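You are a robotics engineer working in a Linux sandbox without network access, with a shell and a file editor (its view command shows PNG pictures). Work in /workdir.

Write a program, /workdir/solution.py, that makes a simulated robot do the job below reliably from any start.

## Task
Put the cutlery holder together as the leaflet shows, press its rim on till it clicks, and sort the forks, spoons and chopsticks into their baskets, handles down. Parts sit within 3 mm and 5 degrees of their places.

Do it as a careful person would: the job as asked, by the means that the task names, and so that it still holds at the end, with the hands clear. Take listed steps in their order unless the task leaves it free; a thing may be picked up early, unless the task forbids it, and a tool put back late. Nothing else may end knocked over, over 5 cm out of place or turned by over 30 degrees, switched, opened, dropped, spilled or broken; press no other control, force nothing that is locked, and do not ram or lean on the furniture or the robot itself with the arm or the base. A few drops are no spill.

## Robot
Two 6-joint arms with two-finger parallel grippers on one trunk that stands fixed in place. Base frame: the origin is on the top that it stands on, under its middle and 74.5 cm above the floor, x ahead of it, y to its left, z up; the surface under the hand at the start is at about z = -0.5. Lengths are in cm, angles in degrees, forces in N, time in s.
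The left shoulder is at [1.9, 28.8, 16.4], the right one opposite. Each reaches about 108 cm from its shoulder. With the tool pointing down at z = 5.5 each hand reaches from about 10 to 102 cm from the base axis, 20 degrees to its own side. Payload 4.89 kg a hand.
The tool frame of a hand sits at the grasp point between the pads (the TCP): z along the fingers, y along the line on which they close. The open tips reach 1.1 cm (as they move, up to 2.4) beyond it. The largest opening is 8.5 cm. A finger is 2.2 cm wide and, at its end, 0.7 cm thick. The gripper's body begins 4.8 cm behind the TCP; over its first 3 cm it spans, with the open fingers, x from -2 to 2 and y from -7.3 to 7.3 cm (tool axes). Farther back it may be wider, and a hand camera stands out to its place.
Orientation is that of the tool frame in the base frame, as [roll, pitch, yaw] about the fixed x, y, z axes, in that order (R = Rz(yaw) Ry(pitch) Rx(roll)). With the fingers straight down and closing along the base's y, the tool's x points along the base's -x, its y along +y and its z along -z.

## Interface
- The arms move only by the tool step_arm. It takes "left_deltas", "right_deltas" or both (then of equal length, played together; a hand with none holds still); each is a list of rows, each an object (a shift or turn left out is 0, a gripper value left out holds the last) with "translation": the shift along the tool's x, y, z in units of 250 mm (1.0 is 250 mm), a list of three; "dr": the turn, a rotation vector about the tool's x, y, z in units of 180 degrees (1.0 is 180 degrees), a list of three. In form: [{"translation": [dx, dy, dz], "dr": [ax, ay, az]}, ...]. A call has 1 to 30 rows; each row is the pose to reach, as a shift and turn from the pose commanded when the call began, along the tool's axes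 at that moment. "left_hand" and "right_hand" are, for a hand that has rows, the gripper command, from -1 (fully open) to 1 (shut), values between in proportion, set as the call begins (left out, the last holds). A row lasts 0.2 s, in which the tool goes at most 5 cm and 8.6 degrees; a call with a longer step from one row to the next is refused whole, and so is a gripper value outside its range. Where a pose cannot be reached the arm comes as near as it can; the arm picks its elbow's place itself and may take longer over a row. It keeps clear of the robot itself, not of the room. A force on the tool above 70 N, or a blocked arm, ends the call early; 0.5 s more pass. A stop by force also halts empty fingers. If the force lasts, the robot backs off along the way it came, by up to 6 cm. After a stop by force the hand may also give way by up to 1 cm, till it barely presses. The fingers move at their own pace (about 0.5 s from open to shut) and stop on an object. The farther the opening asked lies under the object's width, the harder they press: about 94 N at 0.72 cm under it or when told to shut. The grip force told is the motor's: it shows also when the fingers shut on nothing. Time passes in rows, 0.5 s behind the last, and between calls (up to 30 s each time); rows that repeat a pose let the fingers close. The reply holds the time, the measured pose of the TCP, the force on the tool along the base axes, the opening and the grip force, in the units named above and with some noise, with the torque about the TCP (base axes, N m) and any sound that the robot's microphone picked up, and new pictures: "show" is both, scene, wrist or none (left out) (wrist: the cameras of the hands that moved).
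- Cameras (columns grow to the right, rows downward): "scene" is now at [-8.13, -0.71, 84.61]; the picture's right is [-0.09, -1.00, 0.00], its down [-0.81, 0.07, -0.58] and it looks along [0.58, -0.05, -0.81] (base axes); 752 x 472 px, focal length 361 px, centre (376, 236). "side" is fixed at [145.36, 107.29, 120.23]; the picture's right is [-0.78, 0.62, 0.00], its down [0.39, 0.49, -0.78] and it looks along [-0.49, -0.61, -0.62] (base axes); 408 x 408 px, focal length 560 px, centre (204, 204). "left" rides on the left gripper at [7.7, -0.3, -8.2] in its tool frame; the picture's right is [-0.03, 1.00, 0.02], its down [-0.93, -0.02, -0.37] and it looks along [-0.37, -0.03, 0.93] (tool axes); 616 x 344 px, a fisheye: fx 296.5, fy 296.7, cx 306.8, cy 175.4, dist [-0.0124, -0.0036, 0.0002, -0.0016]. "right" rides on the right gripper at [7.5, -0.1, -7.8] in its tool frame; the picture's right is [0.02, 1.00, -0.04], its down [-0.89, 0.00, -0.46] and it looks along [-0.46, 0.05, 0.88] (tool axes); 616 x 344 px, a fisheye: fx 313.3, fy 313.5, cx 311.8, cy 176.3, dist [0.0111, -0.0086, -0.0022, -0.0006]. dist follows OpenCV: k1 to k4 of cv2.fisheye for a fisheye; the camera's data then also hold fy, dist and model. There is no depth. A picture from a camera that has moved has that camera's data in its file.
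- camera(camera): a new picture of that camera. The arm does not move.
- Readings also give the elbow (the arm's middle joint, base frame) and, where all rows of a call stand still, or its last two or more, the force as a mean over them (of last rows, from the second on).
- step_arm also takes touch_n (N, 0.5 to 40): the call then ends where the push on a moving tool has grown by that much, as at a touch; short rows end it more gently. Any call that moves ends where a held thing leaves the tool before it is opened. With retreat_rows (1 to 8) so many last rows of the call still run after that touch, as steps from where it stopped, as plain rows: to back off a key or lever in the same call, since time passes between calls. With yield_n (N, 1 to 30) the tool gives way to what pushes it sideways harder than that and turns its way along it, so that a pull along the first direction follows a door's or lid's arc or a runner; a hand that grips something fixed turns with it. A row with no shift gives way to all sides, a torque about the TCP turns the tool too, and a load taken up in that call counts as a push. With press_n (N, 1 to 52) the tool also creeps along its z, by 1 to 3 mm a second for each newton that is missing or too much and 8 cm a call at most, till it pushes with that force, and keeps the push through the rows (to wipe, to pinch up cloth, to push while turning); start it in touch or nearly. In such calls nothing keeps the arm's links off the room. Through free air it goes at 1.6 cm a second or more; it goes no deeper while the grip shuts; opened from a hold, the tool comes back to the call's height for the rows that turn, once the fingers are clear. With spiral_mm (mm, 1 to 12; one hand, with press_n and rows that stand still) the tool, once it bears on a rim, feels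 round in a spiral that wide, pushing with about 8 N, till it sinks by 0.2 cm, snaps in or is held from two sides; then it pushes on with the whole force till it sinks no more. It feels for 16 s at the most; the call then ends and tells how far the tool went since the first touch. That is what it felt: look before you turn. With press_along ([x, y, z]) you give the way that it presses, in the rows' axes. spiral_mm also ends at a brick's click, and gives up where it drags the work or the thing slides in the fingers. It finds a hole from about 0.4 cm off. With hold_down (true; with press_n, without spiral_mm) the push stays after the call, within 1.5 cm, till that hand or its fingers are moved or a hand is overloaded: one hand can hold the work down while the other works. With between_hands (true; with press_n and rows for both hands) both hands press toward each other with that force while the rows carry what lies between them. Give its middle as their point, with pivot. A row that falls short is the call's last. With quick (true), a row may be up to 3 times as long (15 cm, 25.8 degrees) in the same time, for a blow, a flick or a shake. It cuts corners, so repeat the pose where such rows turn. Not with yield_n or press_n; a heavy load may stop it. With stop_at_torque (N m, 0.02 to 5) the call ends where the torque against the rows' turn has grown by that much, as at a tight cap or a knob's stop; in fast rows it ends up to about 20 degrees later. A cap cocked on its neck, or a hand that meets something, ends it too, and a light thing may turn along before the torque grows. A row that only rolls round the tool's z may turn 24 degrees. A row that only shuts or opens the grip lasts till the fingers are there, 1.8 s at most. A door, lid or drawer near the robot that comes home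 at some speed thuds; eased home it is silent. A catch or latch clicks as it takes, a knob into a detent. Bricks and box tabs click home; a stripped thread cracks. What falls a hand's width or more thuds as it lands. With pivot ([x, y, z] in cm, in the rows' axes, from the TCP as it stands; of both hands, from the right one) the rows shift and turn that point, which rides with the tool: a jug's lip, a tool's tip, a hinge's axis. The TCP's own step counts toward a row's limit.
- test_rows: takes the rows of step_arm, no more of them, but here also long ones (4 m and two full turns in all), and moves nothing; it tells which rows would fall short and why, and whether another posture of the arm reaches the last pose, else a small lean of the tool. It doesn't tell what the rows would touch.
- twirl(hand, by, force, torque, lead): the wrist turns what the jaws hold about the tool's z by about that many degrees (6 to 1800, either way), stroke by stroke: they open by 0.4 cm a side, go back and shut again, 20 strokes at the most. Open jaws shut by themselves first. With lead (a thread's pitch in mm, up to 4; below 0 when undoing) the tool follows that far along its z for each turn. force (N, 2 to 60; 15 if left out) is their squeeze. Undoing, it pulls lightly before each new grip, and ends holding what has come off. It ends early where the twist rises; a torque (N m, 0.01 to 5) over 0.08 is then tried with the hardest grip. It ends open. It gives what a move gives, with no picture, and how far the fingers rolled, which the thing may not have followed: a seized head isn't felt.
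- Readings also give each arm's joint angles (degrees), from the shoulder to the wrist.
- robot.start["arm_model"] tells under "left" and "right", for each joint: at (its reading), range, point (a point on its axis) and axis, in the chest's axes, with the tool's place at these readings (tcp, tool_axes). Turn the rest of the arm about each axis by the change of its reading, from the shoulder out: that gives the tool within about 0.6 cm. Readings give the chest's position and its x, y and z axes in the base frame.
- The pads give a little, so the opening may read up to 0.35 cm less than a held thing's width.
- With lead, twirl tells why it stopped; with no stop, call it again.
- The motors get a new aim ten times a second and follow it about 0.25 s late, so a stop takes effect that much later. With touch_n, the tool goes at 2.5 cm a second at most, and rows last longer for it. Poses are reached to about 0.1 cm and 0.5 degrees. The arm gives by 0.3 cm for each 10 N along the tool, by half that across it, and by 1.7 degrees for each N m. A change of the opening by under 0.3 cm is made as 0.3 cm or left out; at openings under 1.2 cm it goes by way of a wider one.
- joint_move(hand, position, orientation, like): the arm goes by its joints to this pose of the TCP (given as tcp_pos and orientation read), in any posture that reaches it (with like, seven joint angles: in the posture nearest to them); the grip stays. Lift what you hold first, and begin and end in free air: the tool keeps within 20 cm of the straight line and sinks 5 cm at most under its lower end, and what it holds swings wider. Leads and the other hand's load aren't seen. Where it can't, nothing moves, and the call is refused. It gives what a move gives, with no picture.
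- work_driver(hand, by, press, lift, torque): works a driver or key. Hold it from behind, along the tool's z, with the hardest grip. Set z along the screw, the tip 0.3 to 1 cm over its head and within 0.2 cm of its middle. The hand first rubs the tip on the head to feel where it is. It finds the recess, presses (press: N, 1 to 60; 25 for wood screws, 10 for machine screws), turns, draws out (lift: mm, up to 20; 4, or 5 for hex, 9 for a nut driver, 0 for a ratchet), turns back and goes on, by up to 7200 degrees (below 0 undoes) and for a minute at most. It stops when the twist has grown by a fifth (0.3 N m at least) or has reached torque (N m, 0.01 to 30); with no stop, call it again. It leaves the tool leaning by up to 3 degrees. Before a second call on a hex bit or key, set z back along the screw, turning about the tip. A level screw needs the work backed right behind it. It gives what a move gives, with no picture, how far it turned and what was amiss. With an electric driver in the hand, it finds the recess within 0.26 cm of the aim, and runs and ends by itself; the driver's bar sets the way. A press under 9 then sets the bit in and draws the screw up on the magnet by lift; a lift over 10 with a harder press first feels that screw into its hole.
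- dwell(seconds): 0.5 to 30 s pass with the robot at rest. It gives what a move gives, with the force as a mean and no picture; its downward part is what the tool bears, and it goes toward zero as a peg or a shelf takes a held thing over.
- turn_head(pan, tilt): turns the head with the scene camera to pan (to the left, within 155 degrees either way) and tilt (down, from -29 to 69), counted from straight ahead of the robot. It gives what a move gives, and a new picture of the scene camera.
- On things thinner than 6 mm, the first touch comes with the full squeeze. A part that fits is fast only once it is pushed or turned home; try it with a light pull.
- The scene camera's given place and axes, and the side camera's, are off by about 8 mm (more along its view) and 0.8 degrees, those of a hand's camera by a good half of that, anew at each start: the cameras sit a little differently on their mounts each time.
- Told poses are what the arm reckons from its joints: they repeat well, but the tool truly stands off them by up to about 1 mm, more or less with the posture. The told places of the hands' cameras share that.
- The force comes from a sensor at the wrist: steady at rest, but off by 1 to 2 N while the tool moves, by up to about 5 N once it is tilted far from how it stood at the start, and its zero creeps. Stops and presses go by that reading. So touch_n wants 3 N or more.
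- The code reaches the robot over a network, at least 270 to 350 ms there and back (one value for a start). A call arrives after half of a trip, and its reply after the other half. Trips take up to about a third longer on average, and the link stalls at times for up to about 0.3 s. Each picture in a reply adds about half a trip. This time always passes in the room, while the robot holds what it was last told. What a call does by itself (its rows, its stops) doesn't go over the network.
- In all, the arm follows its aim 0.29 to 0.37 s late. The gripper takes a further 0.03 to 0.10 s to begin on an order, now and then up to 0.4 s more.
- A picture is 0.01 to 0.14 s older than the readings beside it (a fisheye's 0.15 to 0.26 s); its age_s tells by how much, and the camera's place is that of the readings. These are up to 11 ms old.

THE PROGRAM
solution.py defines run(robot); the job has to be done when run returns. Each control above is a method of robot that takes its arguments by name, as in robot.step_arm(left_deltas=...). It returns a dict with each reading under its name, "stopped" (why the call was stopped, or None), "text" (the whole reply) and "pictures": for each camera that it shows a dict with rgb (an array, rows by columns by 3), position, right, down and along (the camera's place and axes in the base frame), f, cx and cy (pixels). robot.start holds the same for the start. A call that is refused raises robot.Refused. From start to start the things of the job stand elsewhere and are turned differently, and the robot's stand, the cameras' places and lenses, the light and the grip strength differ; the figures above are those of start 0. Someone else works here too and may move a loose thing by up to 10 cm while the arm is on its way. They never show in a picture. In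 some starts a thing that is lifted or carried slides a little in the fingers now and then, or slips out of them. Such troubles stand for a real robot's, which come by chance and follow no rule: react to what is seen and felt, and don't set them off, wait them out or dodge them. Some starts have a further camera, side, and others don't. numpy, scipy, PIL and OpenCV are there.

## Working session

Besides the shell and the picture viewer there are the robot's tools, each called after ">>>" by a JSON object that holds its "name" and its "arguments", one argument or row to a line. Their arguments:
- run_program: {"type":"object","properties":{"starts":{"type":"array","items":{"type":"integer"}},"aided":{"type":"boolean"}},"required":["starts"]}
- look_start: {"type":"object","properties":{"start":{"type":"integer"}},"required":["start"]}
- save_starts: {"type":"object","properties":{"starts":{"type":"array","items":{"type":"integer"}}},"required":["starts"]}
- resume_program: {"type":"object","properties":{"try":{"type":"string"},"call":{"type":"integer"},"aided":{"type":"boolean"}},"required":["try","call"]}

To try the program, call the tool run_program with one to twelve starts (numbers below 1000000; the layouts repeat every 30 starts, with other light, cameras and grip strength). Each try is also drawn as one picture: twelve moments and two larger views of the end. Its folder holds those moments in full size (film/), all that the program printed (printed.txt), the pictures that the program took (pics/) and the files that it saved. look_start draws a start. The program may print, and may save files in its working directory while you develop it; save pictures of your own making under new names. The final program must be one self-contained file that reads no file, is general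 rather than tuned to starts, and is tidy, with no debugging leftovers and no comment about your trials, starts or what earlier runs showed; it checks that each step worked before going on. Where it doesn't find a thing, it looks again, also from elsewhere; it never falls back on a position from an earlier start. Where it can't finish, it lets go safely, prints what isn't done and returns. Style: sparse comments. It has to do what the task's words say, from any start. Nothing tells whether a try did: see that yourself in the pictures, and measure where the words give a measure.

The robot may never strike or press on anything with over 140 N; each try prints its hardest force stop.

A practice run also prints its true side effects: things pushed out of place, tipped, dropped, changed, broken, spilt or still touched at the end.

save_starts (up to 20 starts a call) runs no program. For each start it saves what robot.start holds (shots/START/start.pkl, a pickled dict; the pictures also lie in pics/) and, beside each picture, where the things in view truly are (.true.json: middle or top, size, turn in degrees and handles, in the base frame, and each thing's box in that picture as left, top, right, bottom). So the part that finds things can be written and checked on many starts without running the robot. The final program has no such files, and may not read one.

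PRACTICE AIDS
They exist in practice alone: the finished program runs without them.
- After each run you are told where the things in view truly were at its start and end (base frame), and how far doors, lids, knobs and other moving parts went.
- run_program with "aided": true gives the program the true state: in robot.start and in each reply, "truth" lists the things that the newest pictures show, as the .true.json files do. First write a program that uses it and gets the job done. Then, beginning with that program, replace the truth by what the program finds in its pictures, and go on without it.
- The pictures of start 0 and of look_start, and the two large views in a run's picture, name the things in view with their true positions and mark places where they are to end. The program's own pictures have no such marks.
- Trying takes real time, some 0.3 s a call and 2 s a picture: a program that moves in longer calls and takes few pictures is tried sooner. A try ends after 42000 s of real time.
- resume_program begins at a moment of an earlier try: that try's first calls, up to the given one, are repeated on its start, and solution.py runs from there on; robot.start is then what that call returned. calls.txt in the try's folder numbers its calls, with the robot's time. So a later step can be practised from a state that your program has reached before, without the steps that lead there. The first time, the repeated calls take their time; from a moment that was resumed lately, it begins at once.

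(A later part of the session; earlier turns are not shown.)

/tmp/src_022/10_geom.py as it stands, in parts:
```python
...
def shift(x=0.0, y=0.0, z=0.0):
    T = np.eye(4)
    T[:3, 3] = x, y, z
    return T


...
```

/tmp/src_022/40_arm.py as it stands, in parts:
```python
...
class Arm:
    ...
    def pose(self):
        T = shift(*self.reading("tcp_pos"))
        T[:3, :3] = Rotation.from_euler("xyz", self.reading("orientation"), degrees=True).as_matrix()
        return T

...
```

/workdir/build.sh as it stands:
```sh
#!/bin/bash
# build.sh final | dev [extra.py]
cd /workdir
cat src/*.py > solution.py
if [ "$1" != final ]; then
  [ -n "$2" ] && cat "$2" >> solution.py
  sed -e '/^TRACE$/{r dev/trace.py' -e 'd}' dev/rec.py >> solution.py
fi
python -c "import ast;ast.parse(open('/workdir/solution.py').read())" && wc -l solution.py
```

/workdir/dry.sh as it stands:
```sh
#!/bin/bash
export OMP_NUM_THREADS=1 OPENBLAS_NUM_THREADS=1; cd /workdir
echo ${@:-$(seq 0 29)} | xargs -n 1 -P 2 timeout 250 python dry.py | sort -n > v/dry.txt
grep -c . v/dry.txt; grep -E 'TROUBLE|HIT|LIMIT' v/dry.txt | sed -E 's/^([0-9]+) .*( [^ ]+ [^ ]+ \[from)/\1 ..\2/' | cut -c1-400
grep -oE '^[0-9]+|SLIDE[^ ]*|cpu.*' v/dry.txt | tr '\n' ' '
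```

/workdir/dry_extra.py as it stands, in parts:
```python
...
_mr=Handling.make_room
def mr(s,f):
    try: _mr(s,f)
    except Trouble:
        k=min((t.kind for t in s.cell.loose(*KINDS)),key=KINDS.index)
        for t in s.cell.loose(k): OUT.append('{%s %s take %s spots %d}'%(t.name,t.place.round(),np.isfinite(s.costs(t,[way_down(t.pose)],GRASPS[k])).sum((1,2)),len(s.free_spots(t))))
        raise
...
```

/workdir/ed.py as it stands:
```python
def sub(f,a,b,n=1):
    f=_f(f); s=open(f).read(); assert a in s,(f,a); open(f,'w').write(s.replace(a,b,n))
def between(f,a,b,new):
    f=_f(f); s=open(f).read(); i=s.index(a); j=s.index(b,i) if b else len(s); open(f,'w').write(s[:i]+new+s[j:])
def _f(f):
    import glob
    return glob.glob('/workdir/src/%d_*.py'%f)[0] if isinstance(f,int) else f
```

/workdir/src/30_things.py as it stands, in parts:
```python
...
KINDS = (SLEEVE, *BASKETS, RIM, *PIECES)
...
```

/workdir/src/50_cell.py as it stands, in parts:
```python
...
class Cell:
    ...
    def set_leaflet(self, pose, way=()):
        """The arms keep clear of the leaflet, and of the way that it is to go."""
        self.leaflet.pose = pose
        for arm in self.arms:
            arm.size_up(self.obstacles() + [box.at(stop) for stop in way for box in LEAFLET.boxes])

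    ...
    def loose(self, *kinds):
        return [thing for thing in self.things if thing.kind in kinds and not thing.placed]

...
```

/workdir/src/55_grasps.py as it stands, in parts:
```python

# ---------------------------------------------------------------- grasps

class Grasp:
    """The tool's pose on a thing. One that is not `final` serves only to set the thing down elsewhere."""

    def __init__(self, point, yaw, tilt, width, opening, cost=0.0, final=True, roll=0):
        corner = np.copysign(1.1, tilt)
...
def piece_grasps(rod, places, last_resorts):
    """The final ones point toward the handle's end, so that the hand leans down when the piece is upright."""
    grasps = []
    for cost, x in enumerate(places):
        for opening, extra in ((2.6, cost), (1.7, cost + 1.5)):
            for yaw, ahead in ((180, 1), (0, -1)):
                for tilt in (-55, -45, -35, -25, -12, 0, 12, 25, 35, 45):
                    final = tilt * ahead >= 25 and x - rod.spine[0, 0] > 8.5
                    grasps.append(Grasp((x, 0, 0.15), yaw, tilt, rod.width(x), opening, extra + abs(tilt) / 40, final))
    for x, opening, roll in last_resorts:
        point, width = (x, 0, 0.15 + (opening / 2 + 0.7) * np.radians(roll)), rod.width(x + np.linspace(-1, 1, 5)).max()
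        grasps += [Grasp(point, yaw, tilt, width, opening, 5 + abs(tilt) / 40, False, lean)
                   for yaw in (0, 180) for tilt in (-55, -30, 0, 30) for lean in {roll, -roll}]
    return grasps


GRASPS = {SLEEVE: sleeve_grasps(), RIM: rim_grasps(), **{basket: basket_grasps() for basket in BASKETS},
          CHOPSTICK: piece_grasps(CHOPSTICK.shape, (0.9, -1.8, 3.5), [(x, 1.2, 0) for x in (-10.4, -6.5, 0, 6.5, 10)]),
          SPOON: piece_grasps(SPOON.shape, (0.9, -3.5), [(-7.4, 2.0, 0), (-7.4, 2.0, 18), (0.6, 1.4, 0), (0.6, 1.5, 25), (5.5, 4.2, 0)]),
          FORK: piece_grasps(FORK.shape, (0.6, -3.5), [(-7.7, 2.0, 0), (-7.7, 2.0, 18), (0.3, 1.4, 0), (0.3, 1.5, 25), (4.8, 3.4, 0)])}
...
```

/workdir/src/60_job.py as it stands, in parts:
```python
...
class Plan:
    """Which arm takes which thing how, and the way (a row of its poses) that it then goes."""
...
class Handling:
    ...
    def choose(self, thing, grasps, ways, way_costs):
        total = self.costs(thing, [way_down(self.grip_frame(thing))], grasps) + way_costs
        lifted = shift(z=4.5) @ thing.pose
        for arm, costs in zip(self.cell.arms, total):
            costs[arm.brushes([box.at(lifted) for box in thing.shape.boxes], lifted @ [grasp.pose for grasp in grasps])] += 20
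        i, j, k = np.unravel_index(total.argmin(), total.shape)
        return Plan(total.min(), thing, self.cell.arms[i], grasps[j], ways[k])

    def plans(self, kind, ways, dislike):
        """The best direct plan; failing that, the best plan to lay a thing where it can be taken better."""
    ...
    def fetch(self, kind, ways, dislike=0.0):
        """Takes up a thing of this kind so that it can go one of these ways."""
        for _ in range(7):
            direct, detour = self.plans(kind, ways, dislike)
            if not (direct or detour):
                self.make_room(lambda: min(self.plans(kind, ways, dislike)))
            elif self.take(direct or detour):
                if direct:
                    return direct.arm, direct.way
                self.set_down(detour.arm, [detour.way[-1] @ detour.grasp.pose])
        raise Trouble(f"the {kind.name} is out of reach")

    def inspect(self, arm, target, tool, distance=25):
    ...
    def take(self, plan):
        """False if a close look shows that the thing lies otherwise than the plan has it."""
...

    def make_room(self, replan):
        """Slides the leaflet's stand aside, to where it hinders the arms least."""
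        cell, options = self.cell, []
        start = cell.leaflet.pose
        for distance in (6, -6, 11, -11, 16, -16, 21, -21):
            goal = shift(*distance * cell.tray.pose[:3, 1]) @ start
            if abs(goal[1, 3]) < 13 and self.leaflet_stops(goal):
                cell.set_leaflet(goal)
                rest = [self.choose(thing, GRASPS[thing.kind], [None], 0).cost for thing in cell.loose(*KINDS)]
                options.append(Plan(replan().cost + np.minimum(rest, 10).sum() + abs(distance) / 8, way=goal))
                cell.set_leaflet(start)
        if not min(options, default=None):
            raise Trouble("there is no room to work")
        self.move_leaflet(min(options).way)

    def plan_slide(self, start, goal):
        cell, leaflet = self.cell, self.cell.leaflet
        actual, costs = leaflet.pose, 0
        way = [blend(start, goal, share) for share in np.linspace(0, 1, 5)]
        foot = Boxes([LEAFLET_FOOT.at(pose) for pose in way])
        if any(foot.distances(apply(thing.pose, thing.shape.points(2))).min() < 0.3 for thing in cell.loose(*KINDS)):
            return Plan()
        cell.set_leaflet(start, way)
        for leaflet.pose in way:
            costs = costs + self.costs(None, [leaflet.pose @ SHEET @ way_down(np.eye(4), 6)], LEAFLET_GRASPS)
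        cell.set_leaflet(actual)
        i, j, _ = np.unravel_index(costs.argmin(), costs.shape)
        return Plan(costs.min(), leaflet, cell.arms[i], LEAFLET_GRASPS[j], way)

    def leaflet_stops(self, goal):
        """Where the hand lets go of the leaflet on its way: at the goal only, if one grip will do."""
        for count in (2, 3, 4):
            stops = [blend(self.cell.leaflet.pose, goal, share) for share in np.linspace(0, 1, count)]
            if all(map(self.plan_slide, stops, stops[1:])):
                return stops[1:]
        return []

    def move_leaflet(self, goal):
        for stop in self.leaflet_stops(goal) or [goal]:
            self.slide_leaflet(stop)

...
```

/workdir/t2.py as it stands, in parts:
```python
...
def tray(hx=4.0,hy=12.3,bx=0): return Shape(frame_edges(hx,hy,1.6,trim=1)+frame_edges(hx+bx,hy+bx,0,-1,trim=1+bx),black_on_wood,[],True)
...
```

```bash
cd /workdir && cat > /tmp/e.py <<'EOF'
from ed import *
sub(60, '''            direct, detour = self.plans(kind, ways, dislike)
            if not (direct or detour):
                self.make_room(lambda: min(self.plans(kind, ways, dislike)))
            elif self.take(direct or detour):
                if direct:
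''', '''            direct, detour = self.plans(kind, ways, dislike)
            plan = direct or detour
            if (not plan or plan.grasp.cost >= LAST_RESORT) and self.make_room(lambda: min(self.plans(kind, ways, dislike))):
                continue
            if not plan:
                break
            if self.take(plan):
                if direct:
''')
between(60, '    def make_room(self, replan):', '    def plan_slide(', '''    def make_room(self, replan):
        """Slides the leaflet's stand aside, to where it hinders the arms least. False if it is best left alone."""
        cell, options = self.cell, []
        start = cell.leaflet.pose
        for distance in (0, 6, -6, 11, -11, 16, -16, 21, -21):
            goal = shift(*distance * cell.tray.pose[:3, 1]) @ start
            if not distance or abs(goal[1, 3]) < 13 and self.leaflet_stops(goal):
                cell.set_leaflet(goal)
                rest = [self.choose(thing, GRASPS[thing.kind], [None], 0).cost for thing in cell.loose(*KINDS)]
                options.append(Plan(replan().cost + np.minimum(rest, 10).sum() + 2 * bool(distance) + abs(distance) / 8, way=goal))
                cell.set_leaflet(start)
        if min(options) is options[0]:
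            return False
        self.move_leaflet(min(options).way)
        return True

''')
sub(55, "opening, 5 + abs(tilt) / 40, False, lean)", "opening, LAST_RESORT + abs(tilt) / 40, False, lean)")
sub(55, '''# ---------------------------------------------------------------- grasps

''', '''# ---------------------------------------------------------------- grasps

LAST_RESORT = 5.0


''')
EOF
PYTHONPATH=/workdir python /tmp/e.py && sed -n '/def fetch/,/def inspect/p;/def make_room/,/def plan_slide/p' src/60_job.py && ./build.sh dev && timeout 570 ./dry.sh; grep -oE '[a-z]{2}[LR]-?(48|30|28|27|51|0)[^ ]*' v/dry.txt | sort | uniq -c | sort -rn | head -30
```

```text
    def fetch(self, kind, ways, dislike=0.0):
        """Takes up a thing of this kind so that it can go one of these ways."""
        for _ in range(7):
            direct, detour = self.plans(kind, ways, dislike)
            plan = direct or detour
            if (not plan or plan.grasp.cost >= LAST_RESORT) and self.make_room(lambda: min(self.plans(kind, ways, dislike))):
                continue
            if not plan:
                break
            if self.take(plan):
                if direct:
                    return direct.arm, direct.way
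                self.set_down(detour.arm, [detour.way[-1] @ detour.grasp.pose])
        raise Trouble(f"the {kind.name} is out of reach")

    def inspect(self, arm, target, tool, distance=25):
    def make_room(self, replan):
        """Slides the leaflet's stand aside, to where it hinders the arms least. False if it is best left alone."""
        cell, options = self.cell, []
        start = cell.leaflet.pose
        for distance in (0, 6, -6, 11, -11, 16, -16, 21, -21):
            goal = shift(*distance * cell.tray.pose[:3, 1]) @ start
            if not distance or abs(goal[1, 3]) < 13 and self.leaflet_stops(goal):
                cell.set_leaflet(goal)
                rest = [self.choose(thing, GRASPS[thing.kind], [None], 0).cost for thing in cell.loose(*KINDS)]
                options.append(Plan(replan().cost + np.minimum(rest, 10).sum() + 2 * bool(distance) + abs(distance) / 8, way=goal))
                cell.set_leaflet(start)
        if min(options) is options[0]:
            return False
        self.move_leaflet(min(options).way)
        return True

    def plan_slide(self, start, goal):
1943 solution.py
30
3 slL-20 SLIDE-11 TROUBLE the green basket is out of reach ['place_part', 'fetch'] SLIDE+11 | 106s cpu 7
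6 slR0 grL-35 blR0 reR0 riL0 chR25 chR25 chL25>chR35 chL-12>chR35 spR-25 spR-35 spR25 spR-12>spR45 SLIDE-11 TROUBLE the fork is out of reach ['place_piece', 'fetch'] SLIDE+11 | 911s cpu 20
7 slL0 grR0 blL-35 reR0 riL0 chR35 chR45 chR25 chL-55 spR45 spR-55 spL0>spR45 SLIDE-8 SLIDE-8 TROUBLE the spoon is out of reach ['place_piece', 'fetch'] SLIDE+8 SLIDE+8 | 842s cpu 10
9 slL0 grL0 blL0 reL20 riR0 chL45! chL45! chL0>chL-55! SLIDE+11 TROUBLE the chopstick is out of reach ['place_piece', 'fetch'] SLIDE-11 | 519s cpu 12
10 slL0 grR0 blR0 reL0 riL0 chR35 chR35 chR35 chL0>chR45 spR45 spR-45 spL0>spR45 spL12>spR-55 foR0>foL45 foR0>foL45 foL12>foR-55 SLIDE-6 TROUBLE the fork is out of reach ['place_piece', 'fetch'] SLIDE+6 | 1224s cpu 18
14 slL0 grR0 blR0 reL0 riL0 chR35 chR35 chR12>chR45 chR12>chR45 spR45 spR-55 spR12>spR45 SLIDE-11 TROUBLE the spoon is out of reach ['place_piece', 'fetch'] SLIDE+11 | 815s cpu 13
15 slL0 grL0 blR0 reR0 riL0 chR35 chR45 chL0>chR45 chL0>chR45 spR45 spL45 spR-55 spL0>spR-55 foL-45 SLIDE+6 TROUBLE the fork is out of reach ['place_piece', 'fetch'] SLIDE-6 | 1007s cpu 20
16 slL0 grR-20 blR0 reL0 riR0 chL-55 chL35 chR-25>chL35 chR-25>chL45 spL35 spL25 spL0>spL45 SLIDE+11 TROUBLE the spoon is out of reach ['place_piece', 'fetch'] SLIDE-11 | 842s cpu 14
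19 slR0 HIT-1.1/29.0@park grR0 blR0 reL0 riL0 chR35! chR35! chR25! chR25! spR45! spR-55! spR12>spR45! SLIDE-11 TROUBLE the spoon is out of reach ['place_piece', 'fetch'] SLIDE+11 | 734s cpu 9
20 slR0 grR0 blL0 reR-20 riL0 chR25 chR25 chR12>chR35 chR12>chR25 spR25 spR-25 spR25 SLIDE-6 spR30>spL35 foL25 foL25 foR12>foL45 SLIDE+6 foL30>TROUBLE there is no place to set the fork down ['place_piece', 'fetch', 'sd', 'set_down']> | 1187s cpu 21
21 slL0 grR0 blL0 reR0 riL0 chR45 chR45 chL12>chR-55 chL12>chR-55 spR45 spR-55 spR35 SLIDE-11 TROUBLE the spoon is out of reach ['place_piece', 'fetch'] SLIDE+11 | 852s cpu 18
27 slR0 grL20 blR0 reL0 riL0 chR35 chR35 chR12>chR35 chR12>chR45 spR-45 spR-55 spR45 SLIDE-6 TROUBLE the spoon is out of reach ['place_piece', 'fetch'] SLIDE+6 | 811s cpu 14
29 slL0 grL0 blL0 SLIDE+11 TROUBLE the red basket is out of reach ['place_part', 'fetch'] SLIDE-11 | 193s cpu 10
0 cpu 10 1 SLIDE+6 SLIDE-6 cpu 17 2 SLIDE+11 SLIDE-11 cpu 15 3 SLIDE-11 SLIDE+11 cpu 7 4 SLIDE+6 SLIDE-6 cpu 10 5 cpu 11 6 SLIDE-11 SLIDE+11 cpu 20 7 SLIDE-8 SLIDE-8 SLIDE+8 SLIDE+8 cpu 10 8 SLIDE-11 SLIDE+11 cpu 14 9 SLIDE+11 SLIDE-11 cpu 12 10 SLIDE-6 SLIDE+6 cpu 18 11 cpu 17 12 cpu 13 13 cpu 17 14 SLIDE-11 SLIDE+11 cpu 13 15 SLIDE+6 SLIDE-6 cpu 20 16 SLIDE+11 SLIDE-11 cpu 14 17 SLIDE+11 SLIDE-11 cpu 15 18 SLIDE-6 SLIDE+6 cpu 28 19 SLIDE-11 SLIDE+11 cpu 9 20 SLIDE-6 SLIDE+6 cpu 21 21 SLIDE-11 SLIDE+11 cpu 18 22 cpu 10 23 cpu 13 24 cpu 6 25 cpu 11 26 cpu 20 27 SLIDE-6 SLIDE+6 cpu 14 28 cpu 15 29 SLIDE+11 SLIDE-11 cpu 10      18 riL0
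     17 slL0
     17 blR0
     16 grR0
     13 foR0>foL45
     12 slR0
     12 reR0
     11 reL0
     10 spL0>spL45
     10 riR0
      9 grL0
      9 blL0
      6 foR0>foL35
      5 foR0>foL-55
      3 spL0>spR45
      3 spL0>spR-55
      3 spL0>spL-55
      3 chL0>chR45
      3 chL0>chR-55
      2 spR0>spL45
      2 spR0>spL35
      2 spR0>spL-55
      2 foL0>foL45
      2 chR0>chL-55
      2 chL0>chL-55
      1 spR30>spL35
      1 spR0>spR45
      1 foR0>foL12>foL45
      1 foR-30>foR45!
      1 foR-27>foR-45
```

```bash
cd /workdir && cat dry_extra.py; grep -E '^(2|4|8|17|18|20) ' v/dry.txt
```

```text
_tr=Arm.travel
def tr(s,g):
    try: _tr(s,g)
    except Trouble: OUT.append('[from %s %s to %s %s]'%(s.linkage.angles(s.pose[None]).round(),why(s,[s.pose],None,()),s.linkage.angles(g[None]).round(),why(s,[g],None,()))); raise
Arm.travel=tr
_mr=Handling.make_room
def mr(s,f):
    try: _mr(s,f)
    except Trouble:
        k=min((t.kind for t in s.cell.loose(*KINDS)),key=KINDS.index)
        for t in s.cell.loose(k): OUT.append('{%s %s take %s spots %d}'%(t.name,t.place.round(),np.isfinite(s.costs(t,[way_down(t.pose)],GRASPS[k])).sum((1,2)),len(s.free_spots(t))))
        raise
Handling.make_room=mr
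_sl2=Handling.slide_leaflet
def sl2(s,g):
    _sl2(s,g)
    for a in s.cell.arms:
        an=a.linkage.angles(a.pose[None]); c,rad=a.linkage.spheres(an,a.outfit()); d=(Boxes([b.at(s.cell.leaflet.pose) for b in LEAFLET.boxes]).distances(c)-rad)
        if d.min()<0.2: OUT.append('HIT-rest %s %s %s %.1f -> %s'%(a.name,an.round(),np.unravel_index(d.argmin(),d.shape),d.min(),a.linkage.angles(a.rest[None]).round()))
Handling.slide_leaflet=sl2

if os.environ.get('SAMPLE'):
    _f=Handling.fetch; RNG=np.random.default_rng(int(sys.argv[1]))
    def fetch(s,kind,ways,dislike=0.):
        c=s.cell
        if len(c.loose(kind))==1 and kind.name.split()[-1] in os.environ['SAMPLE']:
            if not min(s.plans(kind,ways,dislike)): s.make_room(lambda: min(s.plans(kind,ways,dislike)))
            t=c.loose(kind)[0]; p0=t.pose; n=0
            others=Boxes([b.at(o.pose) for o in c.things if o is not t for b in o.shape.boxes]+[LEAFLET_FOOT.at(c.leaflet.pose)])
            while n<4:
                u=RNG.choice([0,RNG.random(),1.]); xy=p0[:2,3]*(1-u)+ways[0][0][:2,3]*u+RNG.normal(0,4,2)
                T=flat(*xy,c.level,RNG.uniform(0,360) if RNG.random()<.7 else yaw_of(p0)+RNG.normal(0,8))
                if kind in BASKETS: h,r=((3,0),(3.6,90))[RNG.integers(2)]; T=T@shift(z=h)@turn(y=90)@flat(0,0,-4.15,r)
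                else: T=T@shift(z=-t.shape.points()[:,2].min())
                if others.distances(apply(T,t.shape.points(.5))+[0,0,.3]).min()<0.1: continue
                n+=1; t.pose=T; ok=min(s.plans(kind,ways,dislike)); r=inv(c.tray.pose)@T
                if not ok:
                    ml=Handling.move_leaflet; Handling.move_leaflet=lambda *a:0
                    try: _mr(s,lambda: min(s.plans(kind,ways,dislike))); ok='slide'
                    except Trouble: pass
                    Handling.move_leaflet=ml
                print(sys.argv[1],'S',kind.name.split()[-1],'slide' if ok=='slide' else 'ok' if ok else 'FAIL',r[:2,3].round(1),round(yaw_of(r@turn(y=-90) if kind in BASKETS else r)),np.isfinite(s.costs(t,[way_down(s.grip_frame(t))],GRASPS[kind])).sum((1,2)),flush=True)
            t.pose=p0
        return _f(s,kind,ways,dislike)
    Handling.fetch=fetch
if os.environ.get('SAMPLE')=='basket':
    _st=Job.steps; Job.steps=lambda s:list(_st(s))[:4]
2 slR0 grR-50 blR0 reL0 riR0 chR45 chL-55 chL-55 chR0>chL-55 spL25 spL-35 spR0>spL45 spR0>spL35 foL25 foL25 foR0>foL35 SLIDE+11 foR0>foL12>foL45 SLIDE-11 | 1289s cpu 15
4 slR0 grL0 blL20 reR0 riR0 chR-55 chL-55 chL-55 chR-25>chR-55 spL-45 spR-55 spR-55 spL-25 foL25 foL-55 foR0>foL45 SLIDE+6 foR-27>foR-45 SLIDE-6 | 1186s cpu 10
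8 slL0 grR0 blL36>blL0 reR0 riL0 chR25 chR35 chL-55 chL45 spR-45 spR-55 spR45 SLIDE-11 spL0>spL45 foL-35 foL-35 foR-12>foL45 foR12>foL45 SLIDE+11 | 1206s cpu 14
17 slR0 grR0 blR-35 reL0 riR0 chR-55 chL-55 chL45 chR0>chL-55 spL-25 spL-45 spR-55 spR12>spL35 foL25 foL-45 foR0>foL35 SLIDE+11 foR-30>foR45! SLIDE-11 | 1222s cpu 15
18 slL0 grR0 blR0 reL0 riL0 chR-55 chL-55 chR0>chR-55 chL0>chL-55 spL0>spL45 spL0>spL45 spR12>spL-55 spR12>spL45 foL0>foL35 foR0>foL45 foR-12>foL-55 SLIDE-6 foL0>foL45 SLIDE+6 | 1430s cpu 28
20 slR0 grR0 blL0 reR-20 riL0 chR25 chR25 chR12>chR35 chR12>chR25 spR25 spR-25 spR25 SLIDE-6 spR30>spL35 foL25 foL25 foR12>foL45 SLIDE+6 foL30>TROUBLE there is no place to set the fork down ['place_piece', 'fetch', 'sd', 'set_down']> | 1187s cpu 21
```

```bash
cd /workdir && cat > /tmp/e.py <<'EOF'
from ed import *
sub(60, "if (not plan or plan.grasp.cost >= LAST_RESORT) and self", "if plan.cost >= LAST_RESORT and self")
sub(55, "LAST_RESORT = 5.0", "LAST_RESORT = 50.0")
EOF
PYTHONPATH=/workdir python /tmp/e.py
python - <<'EOF'
s=open('/workdir/dry_extra.py').read()
a=s.index('def mr(s,f):'); b=s.index('_sl2=')
s=s[:a]+s[b:]
s=s.replace("""try: _mr(s,lambda: min(s.plans(kind,ways,dislike))); ok='slide'
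                    except Trouble: pass""","""ok=_mr(s,lambda: min(s.plans(kind,ways,dislike))) and 'slide'""")
open('/workdir/dry_extra.py','w').write(s)
EOF
grep -E "PLAN .*basket.* open (7|8)" runs/0*/notes.txt | cut -c1-120; ./build.sh dev && timeout 570 ./dry.sh;  grep -E '^(1|2|4|8|17|18|20) ' v/dry.txt
```

```text
runs/017_start31/notes.txt:#124 PLAN red basket left tilt 20 open 8.5 cost 10.3
runs/018_start31/notes.txt:#122 PLAN red basket left tilt 20 open 8.5 cost 10.3
runs/019_start31/notes.txt:#127 PLAN red basket left tilt 20 open 8.5 cost 10.3
runs/020_start121/notes.txt:#125 PLAN red basket left tilt 20 open 8.5 cost 10.3
runs/020_start125/notes.txt:#125 PLAN red basket right tilt 20 open 8.5 cost 8.4
runs/022_start145/notes.txt:#238 PLAN blue basket left tilt 54 open 8.5 cost 16.6
runs/022_start146/notes.txt:#158 PLAN blue basket left tilt -72 open 7.8 cost 27.8
runs/022_start151/notes.txt:#154 PLAN red basket left tilt 18 open 8.5 cost 10.2
runs/022_start152/notes.txt:#165 PLAN red basket left tilt 36 open 8.5 cost 9.4
runs/022_start154/notes.txt:#210 PLAN green basket left tilt 54 open 8.5 cost 12.0
runs/022_start155/notes.txt:#133 PLAN red basket right tilt 18 open 8.5 cost 8.1
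runs/022_start156/notes.txt:#214 PLAN blue basket right tilt -72 open 7.8 cost 15.6
runs/022_start156/notes.txt:#234 PLAN blue basket right tilt -72 open 7.8 cost 15.6
runs/022_start156/notes.txt:#254 PLAN blue basket right tilt -72 open 7.8 cost 15.6
1943 solution.py
30
19 slR0 HIT-1.1/29.0@park grR0 blR0 reL0 riL0 chR35! chR35! chR25! chR25! spR45! spR-55! spR12>spR45! SLIDE-11 spL25 foL-25 foL25 foR12>foL25 foR12>foL25 SLIDE+11 | 1128s cpu 15
0 cpu 11 1 SLIDE+6 SLIDE-6 cpu 20 2 SLIDE+11 SLIDE-11 cpu 17 3 SLIDE-11 SLIDE+11 cpu 22 4 SLIDE+6 SLIDE-6 cpu 11 5 cpu 12 6 SLIDE-11 SLIDE+11 cpu 24 7 SLIDE-8 SLIDE-8 SLIDE+8 SLIDE+8 cpu 15 8 SLIDE-11 SLIDE+11 cpu 15 9 SLIDE+11 SLIDE-11 cpu 17 10 SLIDE-6 SLIDE+6 cpu 18 11 cpu 18 12 cpu 12 13 cpu 18 14 SLIDE-11 SLIDE+11 cpu 17 15 SLIDE+6 SLIDE-6 cpu 21 16 SLIDE+11 SLIDE-11 cpu 17 17 SLIDE+11 SLIDE-11 cpu 16 18 SLIDE-6 SLIDE+6 cpu 30 19 SLIDE-11 SLIDE+11 cpu 15 20 SLIDE-6 SLIDE+6 cpu 22 21 SLIDE-11 SLIDE+11 cpu 25 22 cpu 10 23 cpu 13 24 cpu 6 25 cpu 11 26 cpu 20 27 SLIDE-6 SLIDE+6 cpu 17 28 cpu 14 29 SLIDE+11 SLIDE-11 cpu 14 1 slR0 grR0 blL0 reR-20 riR0 chL-55 chL-55 chR12>chR-55 chR12>chR-55 spL25 spL25 spR-12>spL45 SLIDE+6 spR-55 foL35 foL-55 foR-55 foR0>foL45 SLIDE-6 | 1229s cpu 20
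2 slR0 grR-50 blR0 reL0 riR0 chR45 chL-55 chL-55 chR0>chL-55 spL25 spL-35 spR0>spL45 spR0>spL35 foL25 foL25 foR0>foL35 SLIDE+11 foR0>foL45 SLIDE-11 | 1251s cpu 17
4 slR0 grL0 blL20 reR0 riR0 chR-55 chL-55 chL-55 chR-25>chR-55 spL-45 spR-55 spR-55 spL-25 foL25 foL-55 foR0>foL45 SLIDE+6 foR-45 SLIDE-6 | 1161s cpu 11
8 slL0 grR0 blL36>blL0 reR0 riL0 chR25 chR35 chL-55 chL45 spR-45 spR-55 spR45 SLIDE-11 spL45 foL-35 foL-35 foR-12>foL45 foR12>foL45 SLIDE+11 | 1175s cpu 15
17 slR0 grR0 blR-35 reL0 riR0 chR-55 chL-55 chL45 chR0>chL-55 spL-25 spL-45 spR-55 spR12>spL35 foL25 foL-45 foR0>foL35 SLIDE+11 foR-45! SLIDE-11 | 1192s cpu 16
18 slL0 grR0 blR0 reL0 riL0 chR-55 chL-55 chR0>chR-55 chL0>chL-55 spL0>spL45 spL0>spL45 spR12>spL-55 spR12>spL45 foL0>foL35 foR0>foL45 foR-12>foL-55 SLIDE-6 foL45 SLIDE+6 | 1400s cpu 30
20 slR0 grR0 blL0 reR-20 riL0 chR25 chR25 chR12>chR35 chR12>chR25 spR25 spR-25 spR25 SLIDE-6 spL-45 foL25 foL25 foR12>foL45 SLIDE+6 foR-45 | 1153s cpu 22
```

```bash
cd /workdir && rm -rf /tmp/src_023 && cp -r src /tmp/src_023 && grep -c "drop" solution.py; tail -5 solution.py
```

```text
0
    try: _run(_Rec(robot))
    except Exception: print(_tb.format_exc().splitlines()[-1]); note(_tb.format_exc())
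    finally:
        _pk.dump((robot.start, _LOG), open('log.pkl', 'wb')); open('notes.txt', 'w').write('\n'.join(_NOTES) + '\n')
        print('real %.0f s, cpu %.0f s' % (_tm.time() - t, _tm.process_time() - c))
```

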